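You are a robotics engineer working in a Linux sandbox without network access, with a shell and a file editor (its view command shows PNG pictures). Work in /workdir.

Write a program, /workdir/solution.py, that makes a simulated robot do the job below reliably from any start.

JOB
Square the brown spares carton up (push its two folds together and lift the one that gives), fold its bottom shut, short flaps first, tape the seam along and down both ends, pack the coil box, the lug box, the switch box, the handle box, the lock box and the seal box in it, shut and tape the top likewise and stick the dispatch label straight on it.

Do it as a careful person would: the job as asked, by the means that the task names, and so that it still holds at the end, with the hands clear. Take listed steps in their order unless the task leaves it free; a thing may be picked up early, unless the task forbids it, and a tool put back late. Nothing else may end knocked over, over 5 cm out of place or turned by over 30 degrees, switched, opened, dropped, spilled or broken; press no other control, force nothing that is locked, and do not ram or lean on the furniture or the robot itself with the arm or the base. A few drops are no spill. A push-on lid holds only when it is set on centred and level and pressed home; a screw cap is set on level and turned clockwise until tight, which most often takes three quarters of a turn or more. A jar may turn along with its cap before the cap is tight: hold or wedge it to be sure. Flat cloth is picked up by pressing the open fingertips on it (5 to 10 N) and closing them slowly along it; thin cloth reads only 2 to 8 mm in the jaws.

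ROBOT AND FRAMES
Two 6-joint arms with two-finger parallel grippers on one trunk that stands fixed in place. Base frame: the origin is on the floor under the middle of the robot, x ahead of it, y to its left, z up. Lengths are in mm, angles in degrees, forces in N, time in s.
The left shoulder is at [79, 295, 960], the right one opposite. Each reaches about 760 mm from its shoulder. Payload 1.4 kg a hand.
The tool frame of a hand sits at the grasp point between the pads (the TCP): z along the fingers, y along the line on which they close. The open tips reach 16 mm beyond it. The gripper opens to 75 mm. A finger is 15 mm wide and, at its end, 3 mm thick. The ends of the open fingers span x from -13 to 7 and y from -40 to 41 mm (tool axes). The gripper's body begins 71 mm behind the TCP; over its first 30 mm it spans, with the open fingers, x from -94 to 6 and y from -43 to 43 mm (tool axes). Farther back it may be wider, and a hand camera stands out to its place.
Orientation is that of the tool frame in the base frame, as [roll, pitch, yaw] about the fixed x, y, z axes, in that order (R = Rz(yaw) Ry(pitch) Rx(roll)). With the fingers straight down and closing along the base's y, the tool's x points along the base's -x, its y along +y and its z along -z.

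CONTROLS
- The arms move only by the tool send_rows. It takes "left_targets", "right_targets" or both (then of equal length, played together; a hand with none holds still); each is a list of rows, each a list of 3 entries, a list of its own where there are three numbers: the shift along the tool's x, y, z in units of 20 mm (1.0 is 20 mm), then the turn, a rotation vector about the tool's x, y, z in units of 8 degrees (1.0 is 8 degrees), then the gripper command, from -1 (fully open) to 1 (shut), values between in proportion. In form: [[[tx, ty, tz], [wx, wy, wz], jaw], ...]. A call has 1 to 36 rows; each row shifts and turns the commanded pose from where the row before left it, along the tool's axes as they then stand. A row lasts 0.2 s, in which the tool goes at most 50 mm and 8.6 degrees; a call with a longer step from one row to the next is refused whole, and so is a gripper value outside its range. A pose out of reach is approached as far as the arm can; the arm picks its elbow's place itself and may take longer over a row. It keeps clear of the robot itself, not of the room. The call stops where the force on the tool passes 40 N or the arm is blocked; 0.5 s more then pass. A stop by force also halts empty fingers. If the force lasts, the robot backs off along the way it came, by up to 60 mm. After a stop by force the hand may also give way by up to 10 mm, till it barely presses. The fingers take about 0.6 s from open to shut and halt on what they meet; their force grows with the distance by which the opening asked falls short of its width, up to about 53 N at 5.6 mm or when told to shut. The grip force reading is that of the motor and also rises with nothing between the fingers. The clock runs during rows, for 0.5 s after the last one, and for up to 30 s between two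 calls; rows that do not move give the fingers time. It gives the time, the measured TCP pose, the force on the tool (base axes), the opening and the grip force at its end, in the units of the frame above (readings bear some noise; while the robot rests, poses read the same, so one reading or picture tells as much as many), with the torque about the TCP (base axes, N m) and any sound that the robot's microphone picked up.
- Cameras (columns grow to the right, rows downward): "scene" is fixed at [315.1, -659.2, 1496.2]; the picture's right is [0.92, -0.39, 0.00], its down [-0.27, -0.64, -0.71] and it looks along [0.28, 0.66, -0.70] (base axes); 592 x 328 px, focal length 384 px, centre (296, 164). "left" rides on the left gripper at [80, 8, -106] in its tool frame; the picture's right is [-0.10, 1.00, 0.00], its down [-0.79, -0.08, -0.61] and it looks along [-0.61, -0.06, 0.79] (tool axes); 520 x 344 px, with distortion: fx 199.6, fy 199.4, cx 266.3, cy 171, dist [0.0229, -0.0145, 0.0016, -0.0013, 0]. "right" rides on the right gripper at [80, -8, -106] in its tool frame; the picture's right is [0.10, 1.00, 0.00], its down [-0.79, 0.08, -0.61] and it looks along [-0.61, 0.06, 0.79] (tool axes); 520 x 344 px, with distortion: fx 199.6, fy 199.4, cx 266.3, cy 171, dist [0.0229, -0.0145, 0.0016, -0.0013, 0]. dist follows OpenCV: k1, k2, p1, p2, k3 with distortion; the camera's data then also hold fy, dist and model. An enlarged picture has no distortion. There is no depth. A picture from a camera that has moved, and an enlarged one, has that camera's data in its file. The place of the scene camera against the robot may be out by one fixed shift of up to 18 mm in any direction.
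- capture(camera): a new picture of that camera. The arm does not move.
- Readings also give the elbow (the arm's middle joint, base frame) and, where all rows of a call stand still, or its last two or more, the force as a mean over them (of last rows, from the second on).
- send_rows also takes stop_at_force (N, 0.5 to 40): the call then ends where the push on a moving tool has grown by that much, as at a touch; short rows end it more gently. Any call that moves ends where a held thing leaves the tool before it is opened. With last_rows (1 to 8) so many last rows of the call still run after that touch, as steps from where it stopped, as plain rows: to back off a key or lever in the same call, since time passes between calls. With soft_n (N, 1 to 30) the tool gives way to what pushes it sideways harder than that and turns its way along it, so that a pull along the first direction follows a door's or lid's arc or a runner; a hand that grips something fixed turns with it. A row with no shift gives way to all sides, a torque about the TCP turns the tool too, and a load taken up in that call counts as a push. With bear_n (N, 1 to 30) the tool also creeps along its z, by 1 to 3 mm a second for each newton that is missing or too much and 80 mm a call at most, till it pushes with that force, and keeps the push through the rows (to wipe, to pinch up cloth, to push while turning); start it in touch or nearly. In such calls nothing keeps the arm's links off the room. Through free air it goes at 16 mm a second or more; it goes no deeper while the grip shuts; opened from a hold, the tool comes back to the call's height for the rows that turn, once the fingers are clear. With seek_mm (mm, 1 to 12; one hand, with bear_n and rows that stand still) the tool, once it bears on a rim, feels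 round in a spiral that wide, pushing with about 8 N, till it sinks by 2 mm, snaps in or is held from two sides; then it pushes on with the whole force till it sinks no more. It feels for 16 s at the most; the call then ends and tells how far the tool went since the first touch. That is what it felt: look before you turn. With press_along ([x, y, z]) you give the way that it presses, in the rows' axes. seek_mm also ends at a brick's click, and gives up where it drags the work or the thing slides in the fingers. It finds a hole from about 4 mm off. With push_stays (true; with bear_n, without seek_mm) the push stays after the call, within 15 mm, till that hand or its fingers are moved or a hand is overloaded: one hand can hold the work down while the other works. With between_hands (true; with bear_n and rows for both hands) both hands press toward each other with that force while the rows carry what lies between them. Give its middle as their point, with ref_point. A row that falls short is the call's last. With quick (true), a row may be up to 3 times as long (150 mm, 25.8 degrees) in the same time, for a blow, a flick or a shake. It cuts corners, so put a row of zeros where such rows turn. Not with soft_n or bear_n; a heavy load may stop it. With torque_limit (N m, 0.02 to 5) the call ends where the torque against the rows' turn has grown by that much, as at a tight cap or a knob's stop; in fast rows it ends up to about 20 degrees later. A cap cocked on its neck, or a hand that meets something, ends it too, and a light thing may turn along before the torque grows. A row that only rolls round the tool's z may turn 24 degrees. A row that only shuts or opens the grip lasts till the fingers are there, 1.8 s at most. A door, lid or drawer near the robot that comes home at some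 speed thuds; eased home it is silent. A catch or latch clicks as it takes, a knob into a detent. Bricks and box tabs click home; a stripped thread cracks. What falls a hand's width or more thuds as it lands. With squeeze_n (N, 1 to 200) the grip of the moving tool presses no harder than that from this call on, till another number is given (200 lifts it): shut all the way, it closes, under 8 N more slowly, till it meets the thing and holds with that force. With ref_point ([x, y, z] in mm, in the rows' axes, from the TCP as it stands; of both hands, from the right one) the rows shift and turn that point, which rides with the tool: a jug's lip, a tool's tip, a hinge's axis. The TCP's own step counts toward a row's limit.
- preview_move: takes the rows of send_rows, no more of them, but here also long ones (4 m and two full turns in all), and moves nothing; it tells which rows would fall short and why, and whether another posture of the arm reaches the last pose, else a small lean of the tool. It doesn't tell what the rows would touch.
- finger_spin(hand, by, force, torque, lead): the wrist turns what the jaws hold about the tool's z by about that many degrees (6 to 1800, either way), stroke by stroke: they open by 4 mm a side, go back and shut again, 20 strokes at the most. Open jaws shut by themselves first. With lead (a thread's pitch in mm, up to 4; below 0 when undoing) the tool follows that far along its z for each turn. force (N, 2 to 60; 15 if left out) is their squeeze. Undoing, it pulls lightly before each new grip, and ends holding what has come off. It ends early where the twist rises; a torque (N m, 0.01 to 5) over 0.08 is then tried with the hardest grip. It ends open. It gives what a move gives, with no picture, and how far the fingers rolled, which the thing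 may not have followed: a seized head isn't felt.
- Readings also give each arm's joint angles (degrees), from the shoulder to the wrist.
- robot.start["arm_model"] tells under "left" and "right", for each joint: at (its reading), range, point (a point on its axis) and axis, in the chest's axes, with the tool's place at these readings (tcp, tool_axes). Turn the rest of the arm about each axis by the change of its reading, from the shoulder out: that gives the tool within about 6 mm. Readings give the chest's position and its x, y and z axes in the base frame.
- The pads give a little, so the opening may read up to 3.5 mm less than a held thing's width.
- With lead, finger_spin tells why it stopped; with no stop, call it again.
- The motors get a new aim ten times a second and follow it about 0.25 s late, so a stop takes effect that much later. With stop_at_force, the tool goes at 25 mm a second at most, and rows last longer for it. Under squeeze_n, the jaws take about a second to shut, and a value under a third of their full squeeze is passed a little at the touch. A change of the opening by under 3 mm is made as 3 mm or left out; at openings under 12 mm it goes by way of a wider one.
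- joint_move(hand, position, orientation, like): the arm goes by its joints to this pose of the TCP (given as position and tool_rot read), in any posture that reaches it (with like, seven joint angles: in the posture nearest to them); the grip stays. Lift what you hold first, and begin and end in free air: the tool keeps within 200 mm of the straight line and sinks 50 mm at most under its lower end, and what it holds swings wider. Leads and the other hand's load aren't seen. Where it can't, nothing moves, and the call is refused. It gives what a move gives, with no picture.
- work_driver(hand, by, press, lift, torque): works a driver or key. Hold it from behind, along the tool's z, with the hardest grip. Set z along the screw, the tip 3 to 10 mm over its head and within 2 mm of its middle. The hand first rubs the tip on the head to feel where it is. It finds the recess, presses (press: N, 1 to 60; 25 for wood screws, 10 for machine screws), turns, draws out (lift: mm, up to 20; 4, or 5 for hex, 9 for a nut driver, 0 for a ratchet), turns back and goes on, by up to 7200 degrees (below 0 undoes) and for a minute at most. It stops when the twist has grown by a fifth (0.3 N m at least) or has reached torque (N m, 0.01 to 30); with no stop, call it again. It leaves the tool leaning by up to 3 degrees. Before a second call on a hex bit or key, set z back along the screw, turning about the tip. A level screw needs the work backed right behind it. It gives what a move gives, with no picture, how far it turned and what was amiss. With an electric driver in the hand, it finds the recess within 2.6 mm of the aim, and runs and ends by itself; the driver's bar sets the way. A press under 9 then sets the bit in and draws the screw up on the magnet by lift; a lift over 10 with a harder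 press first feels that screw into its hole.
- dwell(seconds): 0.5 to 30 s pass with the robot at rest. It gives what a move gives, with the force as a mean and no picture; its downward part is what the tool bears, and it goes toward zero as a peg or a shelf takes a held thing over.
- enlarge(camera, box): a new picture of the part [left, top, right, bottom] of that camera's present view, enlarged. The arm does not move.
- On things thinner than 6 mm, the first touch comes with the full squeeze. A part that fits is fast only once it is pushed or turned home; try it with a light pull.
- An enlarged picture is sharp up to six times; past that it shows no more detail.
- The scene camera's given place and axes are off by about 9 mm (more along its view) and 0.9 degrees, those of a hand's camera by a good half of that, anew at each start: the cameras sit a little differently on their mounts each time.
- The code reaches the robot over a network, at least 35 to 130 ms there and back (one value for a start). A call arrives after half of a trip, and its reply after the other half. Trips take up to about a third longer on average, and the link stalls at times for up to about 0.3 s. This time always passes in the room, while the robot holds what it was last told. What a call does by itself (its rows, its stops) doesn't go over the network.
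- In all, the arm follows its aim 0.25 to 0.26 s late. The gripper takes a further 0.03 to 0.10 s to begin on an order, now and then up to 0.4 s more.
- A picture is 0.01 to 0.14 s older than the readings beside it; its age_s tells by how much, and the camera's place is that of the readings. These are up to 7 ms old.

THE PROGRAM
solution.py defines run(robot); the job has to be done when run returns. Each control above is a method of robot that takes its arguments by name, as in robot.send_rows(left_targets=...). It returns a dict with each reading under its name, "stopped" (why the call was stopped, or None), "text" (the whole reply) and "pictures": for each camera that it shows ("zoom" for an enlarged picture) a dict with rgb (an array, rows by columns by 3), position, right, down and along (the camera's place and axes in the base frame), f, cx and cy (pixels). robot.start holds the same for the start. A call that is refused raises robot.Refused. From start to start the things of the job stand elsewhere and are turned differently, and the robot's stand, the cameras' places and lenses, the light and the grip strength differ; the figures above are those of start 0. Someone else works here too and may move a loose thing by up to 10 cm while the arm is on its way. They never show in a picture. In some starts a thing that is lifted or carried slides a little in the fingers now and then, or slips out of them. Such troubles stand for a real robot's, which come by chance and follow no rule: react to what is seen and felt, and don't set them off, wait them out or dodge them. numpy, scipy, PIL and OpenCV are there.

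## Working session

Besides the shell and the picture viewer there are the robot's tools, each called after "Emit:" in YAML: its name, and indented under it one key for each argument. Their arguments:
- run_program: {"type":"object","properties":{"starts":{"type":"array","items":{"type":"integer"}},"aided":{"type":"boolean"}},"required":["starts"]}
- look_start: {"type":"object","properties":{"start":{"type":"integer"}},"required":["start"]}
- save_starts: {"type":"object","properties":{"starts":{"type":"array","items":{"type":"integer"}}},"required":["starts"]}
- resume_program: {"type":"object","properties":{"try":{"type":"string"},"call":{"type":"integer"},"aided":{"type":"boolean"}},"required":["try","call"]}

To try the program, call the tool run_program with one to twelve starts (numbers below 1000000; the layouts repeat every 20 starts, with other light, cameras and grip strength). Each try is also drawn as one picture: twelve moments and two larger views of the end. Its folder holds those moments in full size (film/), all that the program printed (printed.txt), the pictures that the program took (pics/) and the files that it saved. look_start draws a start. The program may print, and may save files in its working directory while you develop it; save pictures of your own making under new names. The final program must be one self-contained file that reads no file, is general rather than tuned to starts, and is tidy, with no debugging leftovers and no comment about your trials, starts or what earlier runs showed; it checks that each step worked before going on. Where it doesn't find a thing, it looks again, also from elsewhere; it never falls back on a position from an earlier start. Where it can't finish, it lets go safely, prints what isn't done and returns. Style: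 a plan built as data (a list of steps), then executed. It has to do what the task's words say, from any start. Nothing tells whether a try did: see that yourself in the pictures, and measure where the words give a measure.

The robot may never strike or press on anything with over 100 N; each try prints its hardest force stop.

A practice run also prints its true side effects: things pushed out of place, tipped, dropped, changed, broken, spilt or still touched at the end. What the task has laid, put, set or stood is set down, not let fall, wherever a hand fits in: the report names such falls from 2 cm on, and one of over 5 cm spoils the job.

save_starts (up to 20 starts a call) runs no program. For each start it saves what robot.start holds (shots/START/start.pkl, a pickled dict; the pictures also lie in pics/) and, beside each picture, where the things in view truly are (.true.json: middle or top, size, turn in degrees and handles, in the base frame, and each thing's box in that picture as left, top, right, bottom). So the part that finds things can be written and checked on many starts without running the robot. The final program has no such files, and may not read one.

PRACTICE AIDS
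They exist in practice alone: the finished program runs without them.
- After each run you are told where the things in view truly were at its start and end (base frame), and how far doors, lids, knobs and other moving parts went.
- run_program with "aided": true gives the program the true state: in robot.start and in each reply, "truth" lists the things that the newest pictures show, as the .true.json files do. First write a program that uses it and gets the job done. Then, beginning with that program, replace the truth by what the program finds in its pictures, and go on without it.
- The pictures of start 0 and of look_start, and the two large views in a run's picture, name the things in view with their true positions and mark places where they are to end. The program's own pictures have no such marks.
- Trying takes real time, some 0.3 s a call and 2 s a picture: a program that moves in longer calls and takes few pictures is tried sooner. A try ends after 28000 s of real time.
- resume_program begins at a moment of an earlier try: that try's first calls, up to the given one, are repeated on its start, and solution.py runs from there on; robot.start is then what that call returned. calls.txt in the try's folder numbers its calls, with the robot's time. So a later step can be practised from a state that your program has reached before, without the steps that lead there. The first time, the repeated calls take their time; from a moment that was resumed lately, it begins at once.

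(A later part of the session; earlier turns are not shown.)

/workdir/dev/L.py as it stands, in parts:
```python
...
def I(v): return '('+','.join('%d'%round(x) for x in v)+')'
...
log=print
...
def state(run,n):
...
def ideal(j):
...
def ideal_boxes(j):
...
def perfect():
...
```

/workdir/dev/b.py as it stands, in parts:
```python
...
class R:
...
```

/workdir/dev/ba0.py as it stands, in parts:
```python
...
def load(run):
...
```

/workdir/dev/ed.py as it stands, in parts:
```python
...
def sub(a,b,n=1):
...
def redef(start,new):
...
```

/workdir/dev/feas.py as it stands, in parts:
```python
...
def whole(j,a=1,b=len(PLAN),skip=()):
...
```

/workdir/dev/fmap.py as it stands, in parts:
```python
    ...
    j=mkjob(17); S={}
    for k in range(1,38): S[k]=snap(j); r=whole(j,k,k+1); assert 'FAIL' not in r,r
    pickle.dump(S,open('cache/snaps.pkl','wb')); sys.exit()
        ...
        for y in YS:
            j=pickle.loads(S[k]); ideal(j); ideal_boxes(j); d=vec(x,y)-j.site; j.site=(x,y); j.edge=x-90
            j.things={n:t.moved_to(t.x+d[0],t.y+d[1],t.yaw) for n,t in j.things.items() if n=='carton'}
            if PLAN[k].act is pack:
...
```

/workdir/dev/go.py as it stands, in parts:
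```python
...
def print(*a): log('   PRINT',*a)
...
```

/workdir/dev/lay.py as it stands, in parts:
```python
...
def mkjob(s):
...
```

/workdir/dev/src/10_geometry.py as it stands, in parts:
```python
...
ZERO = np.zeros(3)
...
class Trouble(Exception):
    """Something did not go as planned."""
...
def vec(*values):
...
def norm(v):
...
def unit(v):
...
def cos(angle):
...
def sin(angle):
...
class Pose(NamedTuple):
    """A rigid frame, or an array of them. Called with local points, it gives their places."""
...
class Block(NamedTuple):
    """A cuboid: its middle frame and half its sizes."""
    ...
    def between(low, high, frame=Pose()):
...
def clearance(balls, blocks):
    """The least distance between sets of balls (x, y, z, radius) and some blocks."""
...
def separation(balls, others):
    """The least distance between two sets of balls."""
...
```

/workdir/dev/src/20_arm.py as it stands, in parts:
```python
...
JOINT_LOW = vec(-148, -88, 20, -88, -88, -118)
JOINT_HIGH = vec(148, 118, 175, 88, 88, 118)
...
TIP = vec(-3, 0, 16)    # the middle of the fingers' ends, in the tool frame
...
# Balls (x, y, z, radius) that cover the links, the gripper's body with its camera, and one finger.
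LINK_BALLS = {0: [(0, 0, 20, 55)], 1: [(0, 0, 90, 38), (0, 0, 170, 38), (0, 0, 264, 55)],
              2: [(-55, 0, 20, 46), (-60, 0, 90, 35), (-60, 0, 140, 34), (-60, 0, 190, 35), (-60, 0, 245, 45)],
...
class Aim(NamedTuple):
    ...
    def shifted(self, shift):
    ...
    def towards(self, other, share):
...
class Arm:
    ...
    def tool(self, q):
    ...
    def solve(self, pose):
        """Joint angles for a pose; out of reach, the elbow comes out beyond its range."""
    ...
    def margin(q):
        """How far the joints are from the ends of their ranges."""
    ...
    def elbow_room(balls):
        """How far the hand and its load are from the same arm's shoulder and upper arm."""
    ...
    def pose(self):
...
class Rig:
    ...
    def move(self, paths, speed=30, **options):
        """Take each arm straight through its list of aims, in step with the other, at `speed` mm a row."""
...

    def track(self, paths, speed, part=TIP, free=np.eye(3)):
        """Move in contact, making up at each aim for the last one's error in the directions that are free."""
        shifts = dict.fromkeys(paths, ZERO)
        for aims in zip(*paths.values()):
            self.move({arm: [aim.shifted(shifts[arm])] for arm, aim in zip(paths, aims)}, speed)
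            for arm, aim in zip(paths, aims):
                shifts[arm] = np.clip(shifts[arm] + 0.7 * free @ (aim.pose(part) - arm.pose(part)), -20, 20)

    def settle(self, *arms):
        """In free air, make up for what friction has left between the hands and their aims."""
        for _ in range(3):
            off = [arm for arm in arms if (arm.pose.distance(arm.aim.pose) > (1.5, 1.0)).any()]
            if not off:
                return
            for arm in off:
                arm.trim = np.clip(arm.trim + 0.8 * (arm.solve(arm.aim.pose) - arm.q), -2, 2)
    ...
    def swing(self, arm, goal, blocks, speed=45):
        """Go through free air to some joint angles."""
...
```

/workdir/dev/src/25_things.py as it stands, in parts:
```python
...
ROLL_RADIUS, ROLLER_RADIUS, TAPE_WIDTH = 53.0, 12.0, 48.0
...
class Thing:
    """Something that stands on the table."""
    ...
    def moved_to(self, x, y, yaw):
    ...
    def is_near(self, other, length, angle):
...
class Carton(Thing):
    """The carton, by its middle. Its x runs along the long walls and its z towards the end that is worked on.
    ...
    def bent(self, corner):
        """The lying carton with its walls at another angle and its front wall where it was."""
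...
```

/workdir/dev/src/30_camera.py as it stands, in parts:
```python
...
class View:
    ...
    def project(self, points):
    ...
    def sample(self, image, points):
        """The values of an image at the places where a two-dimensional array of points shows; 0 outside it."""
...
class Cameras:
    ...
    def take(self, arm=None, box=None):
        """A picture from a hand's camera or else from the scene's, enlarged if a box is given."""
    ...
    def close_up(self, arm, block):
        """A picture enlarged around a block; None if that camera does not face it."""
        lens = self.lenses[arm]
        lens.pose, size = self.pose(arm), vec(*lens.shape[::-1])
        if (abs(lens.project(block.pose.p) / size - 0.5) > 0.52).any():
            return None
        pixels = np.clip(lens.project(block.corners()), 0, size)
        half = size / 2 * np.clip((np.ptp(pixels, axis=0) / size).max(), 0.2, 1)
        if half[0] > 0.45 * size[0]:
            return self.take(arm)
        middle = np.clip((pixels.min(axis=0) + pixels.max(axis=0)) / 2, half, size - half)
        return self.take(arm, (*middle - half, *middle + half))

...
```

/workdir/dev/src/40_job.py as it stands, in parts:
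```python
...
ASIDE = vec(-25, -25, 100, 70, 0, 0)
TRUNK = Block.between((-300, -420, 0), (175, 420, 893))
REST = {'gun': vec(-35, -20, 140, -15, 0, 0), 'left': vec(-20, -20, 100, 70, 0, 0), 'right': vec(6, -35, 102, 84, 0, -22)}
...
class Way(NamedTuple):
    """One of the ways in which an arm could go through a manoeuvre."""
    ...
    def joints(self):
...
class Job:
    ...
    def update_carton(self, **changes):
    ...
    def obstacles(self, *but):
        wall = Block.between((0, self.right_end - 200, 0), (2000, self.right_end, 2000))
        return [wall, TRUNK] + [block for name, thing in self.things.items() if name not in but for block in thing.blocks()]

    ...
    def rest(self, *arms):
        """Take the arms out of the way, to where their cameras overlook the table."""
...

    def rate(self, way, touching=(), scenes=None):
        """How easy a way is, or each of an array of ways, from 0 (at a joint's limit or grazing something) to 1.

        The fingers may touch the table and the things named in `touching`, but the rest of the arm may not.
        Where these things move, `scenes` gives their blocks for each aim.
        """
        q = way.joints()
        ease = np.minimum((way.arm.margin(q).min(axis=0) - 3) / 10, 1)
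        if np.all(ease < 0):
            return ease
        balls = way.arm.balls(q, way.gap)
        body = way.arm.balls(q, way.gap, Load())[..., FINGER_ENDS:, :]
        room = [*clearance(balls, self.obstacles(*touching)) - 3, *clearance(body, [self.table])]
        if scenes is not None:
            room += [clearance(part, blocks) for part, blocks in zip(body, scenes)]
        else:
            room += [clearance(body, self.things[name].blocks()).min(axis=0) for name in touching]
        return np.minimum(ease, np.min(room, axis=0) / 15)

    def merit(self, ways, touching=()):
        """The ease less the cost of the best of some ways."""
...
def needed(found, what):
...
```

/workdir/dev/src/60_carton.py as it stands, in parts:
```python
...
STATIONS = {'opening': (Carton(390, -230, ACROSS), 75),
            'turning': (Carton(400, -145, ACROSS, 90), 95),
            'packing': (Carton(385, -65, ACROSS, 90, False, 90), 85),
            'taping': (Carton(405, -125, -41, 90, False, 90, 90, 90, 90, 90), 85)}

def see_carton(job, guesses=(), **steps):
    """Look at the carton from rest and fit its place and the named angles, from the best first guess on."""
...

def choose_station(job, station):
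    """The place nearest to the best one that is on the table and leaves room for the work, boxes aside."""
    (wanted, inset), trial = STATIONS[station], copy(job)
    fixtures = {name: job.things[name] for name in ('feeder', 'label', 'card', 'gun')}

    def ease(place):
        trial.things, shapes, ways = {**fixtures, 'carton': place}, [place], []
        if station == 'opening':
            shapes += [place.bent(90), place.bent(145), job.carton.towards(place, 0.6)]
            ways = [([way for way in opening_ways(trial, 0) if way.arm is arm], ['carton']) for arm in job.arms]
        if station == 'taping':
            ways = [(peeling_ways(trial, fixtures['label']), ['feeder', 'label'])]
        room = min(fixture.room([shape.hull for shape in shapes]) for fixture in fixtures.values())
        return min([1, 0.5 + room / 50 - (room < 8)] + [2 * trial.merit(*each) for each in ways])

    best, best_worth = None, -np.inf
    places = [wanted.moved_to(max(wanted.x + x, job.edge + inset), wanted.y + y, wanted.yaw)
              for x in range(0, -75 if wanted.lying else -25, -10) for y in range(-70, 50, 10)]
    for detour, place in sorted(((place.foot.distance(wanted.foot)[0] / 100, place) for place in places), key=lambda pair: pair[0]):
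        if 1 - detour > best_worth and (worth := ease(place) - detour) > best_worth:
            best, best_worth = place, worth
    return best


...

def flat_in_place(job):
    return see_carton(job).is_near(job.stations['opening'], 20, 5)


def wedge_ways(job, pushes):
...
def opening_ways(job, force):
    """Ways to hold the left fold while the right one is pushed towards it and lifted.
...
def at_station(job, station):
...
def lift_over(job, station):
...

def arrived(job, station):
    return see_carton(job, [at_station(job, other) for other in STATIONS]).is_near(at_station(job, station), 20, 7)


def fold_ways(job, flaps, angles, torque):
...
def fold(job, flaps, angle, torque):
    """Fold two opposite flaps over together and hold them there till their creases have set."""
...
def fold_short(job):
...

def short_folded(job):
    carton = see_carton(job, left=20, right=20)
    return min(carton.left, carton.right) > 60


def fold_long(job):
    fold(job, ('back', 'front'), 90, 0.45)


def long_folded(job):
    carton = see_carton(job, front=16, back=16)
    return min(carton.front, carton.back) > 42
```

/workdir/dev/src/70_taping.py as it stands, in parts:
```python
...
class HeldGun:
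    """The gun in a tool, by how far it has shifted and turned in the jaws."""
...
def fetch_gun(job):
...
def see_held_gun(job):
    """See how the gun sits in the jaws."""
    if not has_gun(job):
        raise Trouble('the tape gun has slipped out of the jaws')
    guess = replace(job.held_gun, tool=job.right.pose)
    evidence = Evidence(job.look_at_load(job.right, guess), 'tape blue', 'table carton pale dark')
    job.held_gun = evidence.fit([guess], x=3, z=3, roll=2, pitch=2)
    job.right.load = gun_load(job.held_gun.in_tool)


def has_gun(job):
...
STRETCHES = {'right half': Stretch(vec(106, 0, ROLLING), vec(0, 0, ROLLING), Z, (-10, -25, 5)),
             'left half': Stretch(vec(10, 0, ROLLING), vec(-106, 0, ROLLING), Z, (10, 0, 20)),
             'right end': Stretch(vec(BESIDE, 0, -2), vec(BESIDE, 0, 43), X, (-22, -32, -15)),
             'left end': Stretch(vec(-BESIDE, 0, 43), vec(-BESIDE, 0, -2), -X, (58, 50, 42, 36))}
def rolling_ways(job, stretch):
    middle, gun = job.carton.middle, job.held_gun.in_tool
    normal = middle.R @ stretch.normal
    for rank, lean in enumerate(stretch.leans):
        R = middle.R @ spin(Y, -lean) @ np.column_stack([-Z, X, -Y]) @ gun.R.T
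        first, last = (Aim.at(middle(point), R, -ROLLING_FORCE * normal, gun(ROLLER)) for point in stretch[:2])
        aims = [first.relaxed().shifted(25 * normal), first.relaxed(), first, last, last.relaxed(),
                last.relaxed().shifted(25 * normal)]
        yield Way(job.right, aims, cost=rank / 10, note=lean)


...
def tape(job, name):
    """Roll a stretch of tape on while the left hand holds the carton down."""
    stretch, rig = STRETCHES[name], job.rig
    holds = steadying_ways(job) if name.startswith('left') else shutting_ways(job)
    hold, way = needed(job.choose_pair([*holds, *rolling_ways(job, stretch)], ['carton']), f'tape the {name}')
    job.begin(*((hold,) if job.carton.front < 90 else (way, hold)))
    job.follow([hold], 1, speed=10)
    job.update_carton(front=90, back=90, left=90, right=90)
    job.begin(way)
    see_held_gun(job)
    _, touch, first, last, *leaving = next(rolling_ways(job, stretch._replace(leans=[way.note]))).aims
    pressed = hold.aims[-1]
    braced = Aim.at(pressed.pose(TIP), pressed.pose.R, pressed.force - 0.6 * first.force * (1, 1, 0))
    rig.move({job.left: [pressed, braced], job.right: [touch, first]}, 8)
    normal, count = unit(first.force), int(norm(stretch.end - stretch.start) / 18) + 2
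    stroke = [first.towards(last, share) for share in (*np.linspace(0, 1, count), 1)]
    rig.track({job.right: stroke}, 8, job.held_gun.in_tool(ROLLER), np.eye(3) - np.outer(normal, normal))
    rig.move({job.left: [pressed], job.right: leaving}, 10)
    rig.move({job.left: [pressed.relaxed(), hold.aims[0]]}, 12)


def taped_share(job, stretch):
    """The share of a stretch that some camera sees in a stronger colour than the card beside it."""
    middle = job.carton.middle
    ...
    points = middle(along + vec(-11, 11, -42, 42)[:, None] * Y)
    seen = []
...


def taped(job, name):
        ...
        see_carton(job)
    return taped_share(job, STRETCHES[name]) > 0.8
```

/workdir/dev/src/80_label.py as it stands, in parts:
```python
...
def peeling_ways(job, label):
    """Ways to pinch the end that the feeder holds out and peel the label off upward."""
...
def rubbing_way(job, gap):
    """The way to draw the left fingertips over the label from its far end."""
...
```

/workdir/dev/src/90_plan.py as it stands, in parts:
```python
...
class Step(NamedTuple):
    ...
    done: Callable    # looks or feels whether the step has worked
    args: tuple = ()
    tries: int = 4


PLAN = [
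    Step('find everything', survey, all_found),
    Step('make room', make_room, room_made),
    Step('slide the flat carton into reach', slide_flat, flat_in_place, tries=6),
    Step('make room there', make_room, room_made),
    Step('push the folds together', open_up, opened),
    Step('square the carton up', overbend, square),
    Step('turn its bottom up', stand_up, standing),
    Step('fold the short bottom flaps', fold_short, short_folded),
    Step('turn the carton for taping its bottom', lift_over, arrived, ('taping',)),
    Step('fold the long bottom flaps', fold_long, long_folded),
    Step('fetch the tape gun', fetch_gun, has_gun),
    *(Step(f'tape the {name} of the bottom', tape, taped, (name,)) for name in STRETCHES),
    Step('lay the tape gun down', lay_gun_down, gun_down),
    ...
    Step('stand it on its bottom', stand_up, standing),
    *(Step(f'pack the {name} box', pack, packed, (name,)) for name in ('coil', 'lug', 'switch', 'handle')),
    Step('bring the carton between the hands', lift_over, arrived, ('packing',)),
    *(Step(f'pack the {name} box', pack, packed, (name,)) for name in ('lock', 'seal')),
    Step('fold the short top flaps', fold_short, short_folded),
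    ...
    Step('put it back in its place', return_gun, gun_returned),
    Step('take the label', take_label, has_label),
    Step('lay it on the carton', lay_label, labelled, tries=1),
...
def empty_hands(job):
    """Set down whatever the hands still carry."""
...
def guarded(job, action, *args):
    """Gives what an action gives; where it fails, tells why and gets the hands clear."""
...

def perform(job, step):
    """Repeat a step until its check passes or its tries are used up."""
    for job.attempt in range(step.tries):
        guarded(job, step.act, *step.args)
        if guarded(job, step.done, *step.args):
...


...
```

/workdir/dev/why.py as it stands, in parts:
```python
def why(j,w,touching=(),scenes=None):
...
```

```bash
cd /workdir/dev; cat > y_.py <<'E'
from ed import *
sub("TRUNK = Block.between((-300, -420, 0), (175, 420, 893))","BODY = [Block.between((-300, -420, 0), (175, 420, 893)), Block.between((-300, -70, 0), (55, 70, 2000))]    # trunk and mast")
sub("return [wall, TRUNK] +","return [wall, *BODY] +")
sub("Carton(405, -125, -41,","Carton(425, -125, -41,")
sub("for x in range(0, -75 if wanted.lying else -25, -10) for y","for x in range(0, -45 if station == 'taping' else -65, -10) for y")
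sub('''    def rate(self, way,''','''    def peer_at(self, point, normal, seed):
        """Take a hand's camera, by a short way, to where it has a clear view of a spot on a surface."""
        choices = []
        for arm, other in itertools.permutations(self.arms):
            q = np.random.default_rng(seed).uniform(JOINT_LOW + 10, JOINT_HIGH - 10, (300000, 6))
            camera = arm.tool(q) @ arm.mount
            sight = point - camera.p
            local = (sight[:, None] @ camera.R)[:, 0]
            facing = (abs(local[:, :2]) < local[:, 2:] * (1, 0.6)).all(axis=1) & (unit(sight) @ normal < -0.5)
            facing &= abs(norm(sight) - 290) < 130
            balls, others = arm.balls(q[facing]), other.balls(other.q)
            line = np.linspace(camera.p[facing] + 45 * unit(sight[facing]), point, 20, axis=1)
            beam = np.insert(line, 3, np.linspace(8, 30, 20), axis=-1)
            room = np.min([separation(beam, balls), separation(beam, others), separation(balls, others) - 90,
                           arm.elbow_room(balls) - 30, clearance(balls, self.obstacles() + [self.table]) - 30], axis=0)
            choices += [(norm(each - arm.q), arm, each) for each in q[facing][room > 0]]
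        _, arm, q = needed(min(choices, key=lambda choice: choice[0], default=None), 'get a clear view')
        self.swing(arm, q)
        return arm

    def rate(self, way,''')
redef("def taped_share(",'''def tape_shows(job, stretch):
    """Whether a stretch has a stronger colour than the card beside it, seen from rest or else from closer by."""
    middle = job.carton.middle
    along = np.linspace(stretch.start, stretch.end, 13)[1:-1, None] - ROLLER_RADIUS * stretch.normal
    points, normal = middle(along + vec(-11, 11, -42, 42)[:, None] * Y), middle.R @ stretch.normal
    seen = np.zeros(len(points), bool)
    for look in range(3):
        cameras = [job.peer_at(points.mean(axis=(0, 1)), normal, 3 * job.attempt + look)] if look else None
        for view in job.look(job.carton, 0, cameras):
            red, green, blue = np.moveaxis(view.sample(cv2.blur(view.rgb, (3, 3)), points) + 1, -1, 0)
            tint = np.log(red ** 2 / green / blue)
            clear = view.sample(view.free, points).min(axis=1) * (unit(view.pose.p - points[0, 0]) @ normal > 0.08)
            seen |= (tint[:, :2].min(axis=1) - tint[:, 2:].mean(axis=1)) * clear > 0.12
            log('   tint',look,I(100*(tint[:, :2].min(axis=1) - tint[:, 2:].mean(axis=1)) * clear))
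        if seen.mean() > 0.8:
            break
    job.rest()
    return seen.mean() > 0.8
''')
sub("return taped_share(job, STRETCHES[name]) > 0.8","return tape_shows(job, STRETCHES[name])")
sub('''        if (abs(lens.project(block.pose.p) / size - 0.5) > 0.52).any():''','''        if (abs(lens.project(block.pose.p) / size - 0.5) > 0.52).any():''')
sub('''        cameras = [job.peer_at(points.mean(axis=(0, 1)), normal, 3 * job.attempt + look)] if look else None
        for view in job.look(job.carton, 0, cameras):
''','''        peering = look and job.peer_at(points.mean(axis=(0, 1)), normal, 3 * job.attempt + look)
        for view in [job.cameras.take(peering)] if peering else job.look(job.carton, 0):
''')
redef("    def track(",'''    def track(self, paths, speed, part=TIP, free=np.eye(3)):
        """Move in contact, making up at each aim for the last one's error in the directions that are free."""
        def corrected(arm, aim):
            trials = (aim.shifted(share * shifts[arm]) for share in (1, 0.6, 0.3))
            return next((trial for trial in trials if arm.margin(arm.solve(trial.pose)) > -2), aim)

        shifts = dict.fromkeys(paths, ZERO)
        for aims in zip(*paths.values()):
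            self.move({arm: [corrected(arm, aim)] for arm, aim in zip(paths, aims)}, speed)
            for arm, aim in zip(paths, aims):
                error = aim.pose(part) - arm.pose(part)
                if norm(error) > 45:
                    raise Trouble(f'something holds the {arm.name} hand back')
                shifts[arm] = np.clip(shifts[arm] + 0.7 * free @ error, -20, 20)
''')
redef("def short_folded(",'''def short_folded(job):
    led_through = min(job.carton.left, job.carton.right) > 80
    carton = see_carton(job, left=20, right=20)
    return led_through and min(carton.left, carton.right) > 65
''')
redef("def fold_long(",'''def fold_long(job):
    if job.attempt and max(job.carton.front, job.carton.back) < 25:
        job.update_carton(left=50, right=50)
        fold_short(job)
        see_carton(job)
    fold(job, ('back', 'front'), 90, 0.45)
''')
sub('''    stretch, rig = STRETCHES[name], job.rig
''','''    if not has_gun(job):
        fetch_gun(job)
    stretch, rig = STRETCHES[name], job.rig
''')
sub('''    args: tuple = ()
    tries: int = 4
''','''    args: tuple = ()
    at: str = None    # the station where the carton has to be
    tries: int = 4
''')
sub("fold_short, short_folded),\n    Step('turn the carton for taping its bottom'","fold_short, short_folded, at='turning'),\n    Step('turn the carton for taping its bottom'")
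sub("fold_short, short_folded),\n    Step('turn the carton for taping its top'","fold_short, short_folded, at='packing'),\n    Step('turn the carton for taping its top'")
sub("fold_long, long_folded)","fold_long, long_folded, at='taping')",2)
sub("tape, taped, (name,))","tape, taped, (name,), 'taping')",2)
sub("pack, packed, (name,)) for name in ('coil'","pack, packed, (name,), 'turning') for name in ('coil'")
sub("pack, packed, (name,)) for name in ('lock'","pack, packed, (name,), 'packing') for name in ('lock'")
sub("take_label, has_label)","take_label, has_label, at='taping')")
sub('''def perform(job, step):''','''def carry_out(job, step):
    """Act, after bringing the carton back if it has strayed from the step's station."""
    if step.at and not job.carton.is_near(at_station(job, step.at), 38, 14):
        empty_hands(job)
        lift_over(job, step.at)
        see_carton(job)
    step.act(job, *step.args)


def perform(job, step):''')
sub("guarded(job, step.act, *step.args)","guarded(job, carry_out, step)")
E
python3 y_.py; cat > t_.py <<'E'
from L import *
j=state('069_start3',263); perfect()
for n,s in STRETCHES.items():
  for seed in (1,2):
    t=time.time(); p=j.carton.middle((s.start+s.end)/2-12*s.normal); a=j.peer_at(p,j.carton.middle.R@s.normal,seed); print(n,a.name,I(a.q),I((a.pose@a.mount).p),'%.1f'%(time.time()-t)); j.rest()
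E
python3 t_.py; sed -i 's/range(1,38)/range(1,len(PLAN))/' fmap.py; python3 - <<'E'
s=open('fmap.py').read()
s=s.replace("d=vec(x,y)-j.site; j.site=(x,y); j.edge=x-90","t=j.stations['taping']; d=vec(x-t.x,y-t.y); j.edge=x-90")
open('fmap.py','w').write(s)
E
python3 fmap.py snap; XS="(385,395,405,415,425,440)" YS="(-105,-125,-150,-175,-200)" python3 fmap.py 12 14 31 33
```

```text
right half left (-52,2,79,62,-15,8) (226,99,1136) 1.9
right half left (-40,12,79,47,-12,13) (334,102,1092) 1.7
left half left (-39,-22,96,60,-9,-19) (155,171,1155) 1.9
left half left (-42,-19,99,56,-5,3) (201,186,1129) 1.8
12 22222 22222 22220 22220 22200 22000 tape the left half of the bottom
14 ----2 ----7 ---69 -6699 39999 89999 tape the left end of the bottom
31 22222 22222 22222 22222 22222 22220 tape the left half of the top
33 ----2 ----2 ---22 -2222 33333 99996 tape the left end of the topTraceback (most recent call last):
  File "/workdir/dev/t_.py", line 5, in <module>
    t=time.time(); p=j.carton.middle((s.start+s.end)/2-12*s.normal); a=j.peer_at(p,j.carton.middle.R@s.normal,seed); print(n,a.name,I(a.q),I((a.pose@a.mount).p),'%.1f'%(time.time()-t)); j.rest()
                                                                       ~~~~~~~~~^^^^^^^^^^^^^^^^^^^^^^^^^^^^^^^^^^^
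  File "src", line 1201, in peer_at
  File "src", line 1275, in needed
L.Trouble: there is no way to get a clear view
```

```bash
cd /workdir/dev; sed -i "s/t.moved_to(t.x+d\[0\],t.y+d\[1\],t.yaw)/t.moved_to(t.x+d[0],t.y+d[1],float(os.environ.get('YAW',t.yaw)))/" fmap.py; export OMP_NUM_THREADS=1 OPENBLAS_NUM_THREADS=1 XS="(385,405,425,445)" YS="(-100,-125,-150,-175,-200)"; (YAW=-49 python3 fmap.py 9 11 12 13 14 30 31 32 33 37 38 > o1 2>&1 & YAW=-57 python3 fmap.py 9 11 12 13 14 30 31 32 33 37 38 > o2 2>&1; wait); paste <(cut -c1-27 o1) o2
```

```text
 9 66667 66777 77776 76667 	 9 77766 66667 66677 67777 fold the long bottom flaps
11 88888 88888 88888 88888 	11 88888 88888 88888 88888 tape the right half of the bottom
12 22200 22000 00000 0000- 	12 00000 0000- 00--- ----- tape the left half of the bottom
13 99999 99999 99999 99999 	13 99999 99999 99999 99999 tape the right end of the bottom
14 ----- --188 04889 -2574 	14 ----4 ----0 -0--- ----- tape the left end of the bottom
30 88888 88888 88888 88888 	30 88888 88888 88888 88888 tape the right half of the top
31 22222 22220 22000 00000 	31 22200 20000 0000- 00--- tape the left half of the top
32 99999 99999 99999 99999 	32 99999 99999 99999 99999 tape the right end of the top
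33 ----- --122 56666 24788 	33 ----2 00003 22211 22122 tape the left end of the top
37 99999 99999 99999 99999 	37 99999 99999 99999 99999 lay it on the carton
38 99999 9999- 9992- 999-- 	38 99994 9999- 999-- 990-- rub it down
```

```bash
cd /workdir/dev; export OMP_NUM_THREADS=1 OPENBLAS_NUM_THREADS=1 XS="(385,405,425,445)" YS="(-100,-125,-150,-175,-200)"; (YAW=-35 python3 fmap.py 9 11 12 13 14 30 31 32 33 37 38 > o1 2>&1 & YAW=-41 python3 fmap.py 9 11 12 13 14 30 31 32 33 37 38 > o2 2>&1; wait); paste <(cut -c1-27 o1) o2; cat > t_.py <<'E'
from feas import *
S=pickle.load(open('cache/snaps.pkl','rb')); L.WHY=1
for k in (12,33,38):
    j=pickle.loads(S[k]); ideal(j); ideal_boxes(j); j.things['carton']=j.carton.moved_to(420,-170,-41); whole(j,k,k+1)
    if k<38:
        for w in rolling_ways(j,STRETCHES[PLAN[k].args[0]]): B=w.arm.balls(w.joints()); print(why(j,w,['carton']),I(w.joints()[3]),[int(clearance(B,[b]).min()) for b in BODY])
E
python3 t_.py
```

```text
 9 77777 77777 77666 66667 	 9 77666 66666 66667 66777 fold the long bottom flaps
11 88888 88888 88888 88885 	11 88888 88888 88888 88888 tape the right half of the bottom
12 22222 22222 22222 22200 	12 22222 22220 22200 20000 tape the left half of the bottom
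13 99999 99999 9999- 999-- 	13 99999 99999 99999 99999 tape the right end of the bottom
14 ---59 --499 99989 98999 	14 ----2 ---69 29999 89999 tape the left end of the bottom
30 88888 88888 88888 88888 	30 88888 88888 88888 88888 tape the right half of the top
31 66222 22222 22222 22222 	31 22222 22222 22222 22200 tape the left half of the top
32 99999 99999 99999 99999 	32 99999 99999 99999 99999 tape the right end of the top
33 ---20 --220 33331 99952 	33 ----2 ---22 23333 99996 tape the left end of the top
37 99999 99999 99999 99999 	37 99999 99999 99999 99999 lay it on the carton
38 99999 9999- 9999- 999-- 	38 99999 9999- 9999- 999-- rub it down
12 tape the left half of the bottom
   way l (60, 50, 62) cost0.51 margin(8,23,23,23,23,23) q3 =99 table=149 own(69,30,30,30,30,30) sep=313
   way r  cost0.00 margin(48,48,48,49,49,55) q5 =99 table=278 own(163,139,139,139,139,163) sep=225
r  cost0.00 margin(48,48,48,49,49,55) q5 =99 table=278 own(163,139,139,139,139,163) sep=23 (30,-33,126,12,15,-15) [31, 158]
r  cost0.10 margin(40,40,40,51,51,57) q5 =99 table=278 own(160,136,136,136,136,160) sep=21 (18,-28,124,11,30,-9) [31, 174]
r  cost0.20 margin(57,51,51,46,46,52) q3 =99 table=278 own(163,139,139,139,139,163) sep=22 (44,-36,129,10,-1,-21) [31, 129]
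33 tape the left end of the top
   way l (0, 50, 50) cost0.25 margin(42,48,48,48,48,48) q3 =99 table=106 own(78,39,39,39,39,39) sep=324
   way r  cost0.30 margin(22,20,20,13,13,15) q3 =99 table=182 own(141,128,128,93,93,110) sep=147
r  cost0.00 margin(22,18,18,16,16,20) q3 =99 table=175 own(153,134,134,111,111,133) sep=74 (89,14,159,-70,-52,-49) [-23, -43]
r  cost0.10 margin(22,19,19,14,14,17) q3 =99 table=179 own(149,132,132,105,105,125) sep=62 (84,0,161,-58,-46,-41) [-10, -23]
r  cost0.20 margin(22,19,19,13,13,16) q3 =99 table=181 own(144,129,129,98,98,117) sep=52 (77,-11,162,-47,-38,-34) [0, 0]
r  cost0.30 margin(22,20,20,13,13,15) q3 =99 table=182 own(141,128,128,93,93,110) sep=44 (71,-19,162,-39,-30,-30) [7, 22]
38 rub it down
   way l  cost0.00 margin(20,27,27,41,52,61,69,77,77,73) q3 =99 table=124 own(54,19,19,19,28,43,43,43,43,78) sep=183
   way r  cost0.33 margin(18,14,14,14,14,14,14,14,14,14) q3 =99 table=67 own(75,34,34,34,34,34,34,34,34,34) sep=433
```

```bash
cd /workdir/dev; export OMP_NUM_THREADS=1 OPENBLAS_NUM_THREADS=1 XS="(385,405,425,445)" YS="(-75,-100,-125,-150,-175,-200)"; (YAW=-23 python3 fmap.py 11 12 13 14 30 31 32 33 37 38 > o1 2>&1 & YAW=-29 python3 fmap.py 11 12 13 14 30 31 32 33 37 38 > o2 2>&1; wait); paste <(cut -c1-31 o1) o2; cat > t_.py <<'E'
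from L import *
j=state('069_start3',263); perfect(); s=STRETCHES['right end']; point=j.carton.middle((s.start+s.end)/2-12*s.normal); normal=j.carton.middle.R@s.normal
print('scene',[int(100*unit(vec(*pickle.load(open(f'/workdir/shots/{k}/start.pkl','rb'))['pictures']['scene']['position'])-vec(520,-205,880))@vec(cos(-35),sin(-35),0)) for k in range(20)])
arm=j.right; q = np.random.default_rng(1).uniform(JOINT_LOW + 10, JOINT_HIGH - 10, (300000, 6))
camera = arm.tool(q) @ arm.mount; sight = point - camera.p; local = (sight[:, None] @ camera.R)[:, 0]
for c in (.5,.3,.2):
    facing = (abs(local[:, :2]) < local[:, 2:] * (1.1, 0.7)).all(axis=1) & (unit(sight) @ normal < -c) & (abs(norm(sight) - 290) < 150)
    balls=arm.balls(q[facing]); line = np.linspace(camera.p[facing] + 45 * unit(sight[facing]), point, 20, axis=1); beam = np.insert(line, 3, np.linspace(8, 30, 20), axis=-1)
    print(c,facing.sum(),(separation(beam,balls)>0).sum(),((separation(beam,balls)>0)&(clearance(balls, j.obstacles() + [j.table])>30)).sum())
E
python3 t_.py
```

```text
11 888885 888855 888555 555555 	11 888888 888888 888885 888855 tape the right half of the bottom
12 666666 666662 666222 422222 	12 666622 662222 222222 222222 tape the left half of the bottom
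13 999--- 9----- ------ ------ 	13 99999- 9999-- 995--- ------ tape the right end of the bottom
14 ----99 199999 999999 999999 	14 ---239 --5999 799999 999999 tape the left end of the bottom
30 ------ 888888 888888 888885 	30 444444 888888 888888 888888 tape the right half of the top
31 226666 266666 666662 666522 	31 266666 666622 662222 222222 tape the left half of the top
32 ------ 9999-- 999--- 2----- 	32 444444 999999 99999- 9999-- tape the right end of the top
33 ------ 121--- 332--- 9730-- 	33 ---1-- --22-- 33330- 99841- tape the left end of the top
37 444444 999999 999999 999999 	37 777777 999999 999999 999999 lay it on the carton
38 666666 99999- 99999- 9999-- 	38 999999 99999- 99999- 9999-- rub it down
scene [11, -65, -1, -10, 15, 15, 32, -2, 16, 3, 15, 28, 4, 24, -58, -63, 1, 8, 17, 12]
0.5 293 178 0
0.3 590 362 0
0.2 785 473 0
```

```bash
cd /workdir/dev; cat > y_.py <<'E'
from ed import *
sub("{0: [(0, 0, 20, 55)]","{0: [(0, 0, 30, 55)]")
sub("Carton(425, -125, -41,","Carton(428, -140, -34,")
sub('''            ways = [(peeling_ways(trial, fixtures['label']), ['feeder', 'label'])]
''','''            trial.held_gun = HeldGun(Pose())
            ways = [(peeling_ways(trial, fixtures['label']), ['feeder', 'label']), ([rubbing_way(trial, 0)], ['carton']),
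                    (rolling_ways(trial, STRETCHES['left end']), ['carton'])]
''')
sub("0.5 + room / 50 - (room < 8)]","0.5 + room / 50 - 9 * (room < 8)]")
sub("Way(job.right, aims, cost=rank / 10, note=lean)","Way(job.right, aims, cost=rank / 20, note=lean)")
sub('''    if step.at and not job.carton.is_near(at_station(job, step.at), 38, 14):
''','''    play = (38, 14) if job.attempt < 2 else (12, 4)
    if step.at and not job.carton.is_near(at_station(job, step.at), *play):
''')
E
python3 y_.py; cat > t_.py <<'E'
from lay import *
j=state('069_start3',263); perfect()
for n,s in list(STRETCHES.items())[2:]:
  for seed in (1,2):
    t=time.time(); p=j.carton.middle((s.start+s.end)/2-12*s.normal); a=j.peer_at(p,j.carton.middle.R@s.normal,seed); print(n,a.name,I(a.q),I((a.pose@a.mount).p),'%.1f'%(time.time()-t)); j.rest()
for s in (1,5,9,10,11,14,18):
    t=time.time(); j=mkjob(s); print(s,*[n[:2]+I((c.x,c.y)) for n,c in j.stations.items()],int(time.time()-t))
E
python3 t_.py; python3 b.py go TRIES=4
```

```text
right end right (-29,25,125,-59,67,-39) (494,-510,922) 1.0
right end right (-11,8,134,-33,52,-66) (483,-403,959) 0.9
left end left (-26,-20,115,63,7,6) (184,272,1077) 3.1
left end left (-37,-17,99,76,6,0) (166,240,1134) 2.9
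1 op(390,-230) tu(400,-145) pa(385,-65) ta(428,-180) 2
5 op(390,-230) tu(400,-145) pa(389,-65) ta(428,-160) 2
9 op(330,-240) tu(350,-155) pa(385,-65) ta(428,-160) 4
10 op(330,-260) tu(400,-145) pa(375,-65) ta(428,-140) 3
11 op(390,-250) tu(400,-145) pa(385,-65) ta(428,-140) 2
14 op(390,-230) tu(403,-145) pa(393,-65) ta(428,-140) 2
18 op(431,-230) tu(451,-145) pa(441,-65) ta(441,-140) 0
smoke ok send_rows
```

```bash
cd /workdir/dev; cat > y_.py <<'E'
from ed import *
redef("def choose_station(",'''def suitability(job, station, near):
    """How much room there is for a station's work, boxes aside, where a thing stands; far below 0 if there is none."""
    place, trial = STATIONS[station][0].moved_to(near.x, near.y, near.yaw), copy(job)
    fixtures = {'gun': job.gun_place, **{name: job.things[name] for name in ('feeder', 'label', 'card')}}
    trial.things, trial.held_gun, shapes, ways = {**fixtures, 'carton': place}, HeldGun(Pose()), [place], []
    if station == 'opening':
        shapes += [place.bent(90), place.bent(145), job.carton.towards(place, 0.6)]
        ways = [([way for way in opening_ways(trial, 0) if way.arm is arm], ['carton']) for arm in job.arms]
    if station == 'taping':
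        ways = [(peeling_ways(trial, fixtures['label']), ['feeder', 'label']), ([rubbing_way(trial, 0)], ['carton'])]
        ways += [(rolling_ways(trial, stretch), ['carton', 'gun']) for stretch in STRETCHES.values()]
    room = min(fixture.room([shape.hull for shape in shapes]) for fixture in fixtures.values())
    return min([1, 0.5 + room / 50 - 9 * (room < 4)] + [2 * trial.merit(*each) for each in ways])


def choose_station(job, station):
    """The place on the table nearest to the best one that is still suitable if it is missed a little."""
    wanted, inset = STATIONS[station]
    spots = [(max(wanted.x + x, job.edge + inset), wanted.y + y) for x in range(0, -75, -10) for y in range(-70, 50, 10)]
    best, best_worth = None, -np.inf
    for detour, x, y in sorted({(norm(vec(x - wanted.x, y - wanted.y)) / 100, x, y) for x, y in spots}):
        if 1 - detour > best_worth:
            worth = min(suitability(job, station, Thing(x + miss, y - miss, wanted.yaw)) for miss in (-8, 8)) - detour
            if worth > best_worth:
                best, best_worth = wanted.moved_to(x, y, wanted.yaw), worth
    return best


def is_at_station(job, station, length, angle):
    return job.carton.is_near(job.stations[station], length, angle) and suitability(job, station, job.carton) > -5
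''')
redef("def flat_in_place(",'''def flat_in_place(job):
    see_carton(job)
    return is_at_station(job, 'opening', 25, 6)
''')
redef("def arrived(",'''def arrived(job, station):
    see_carton(job, [at_station(job, other) for other in STATIONS])
    return is_at_station(job, station, 20, 7)
''')
sub('''    play = (38, 14) if job.attempt < 2 else (12, 4)
    if step.at and not job.carton.is_near(at_station(job, step.at), *play):
''','''    if step.at and not is_at_station(job, step.at, *((38, 14) if job.attempt < 2 else (12, 4))):
''')
sub('''    return job.carton.is_near(job.stations[station], length, angle) and suitability(job, station, job.carton) > -5''',
'''    carton, place = job.carton, job.stations[station]
    return carton.is_near(place, 8, 3) or carton.is_near(place, length, angle) and suitability(job, station, carton) > -5''')
E
python3 y_.py; cat > t_.py <<'E'
from lay import *
for s in range(20):
    t=time.time(); j=mkjob(s); print(s,*[n[:2]+I((c.x,c.y))+'%.1f'%suitability(j,n,c) for n,c in j.stations.items() if c!=STATIONS[n][0]],int(time.time()-t))
E
python3 t_.py; python3 b.py go TRIES=4
```

```text
0 op(419,-230)1.0 tu(439,-145)1.0 pa(429,-65)1.0 ta(429,-140)0.5 1
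1 ta(418,-170)0.1 11
2 op(423,-230)1.0 tu(443,-145)1.0 pa(433,-65)1.0 ta(433,-140)0.8 1
3 11
4 12
5 pa(389,-65)1.0 ta(418,-150)0.1 7
6 op(419,-230)1.0 tu(439,-145)1.0 pa(429,-65)1.0 ta(429,-140)0.5 2
7 14
8 14
9 op(323,-240)1.0 tu(343,-155)1.0 ta(418,-170)0.1 17
10 op(320,-250)1.0 tu(400,-155)1.0 pa(375,-75)1.0 15
11 op(380,-250)1.0 12
12 op(427,-230)1.0 tu(447,-145)1.0 pa(437,-65)1.0 ta(437,-140)1.0 1
13 op(370,-230)1.0 15
14 tu(403,-145)1.0 pa(393,-65)1.0 8
15 tu(403,-145)1.0 pa(393,-65)1.0 8
16 pa(389,-65)1.0 10
17 pa(389,-65)1.0 8
18 op(431,-230)1.0 tu(451,-145)1.0 pa(441,-65)1.0 ta(441,-140)1.0 1
19 op(375,-190)0.9 13
smoke ok send_rows
```

```bash
cd /workdir/dev; cat > y_.py <<'E'
from ed import *
sub("stand_up, standing)","stand_up, standing, at='turning')",2)
E
python3 y_.py; python3 b.py go TRIES=4
```

```text
smoke ok send_rows
```

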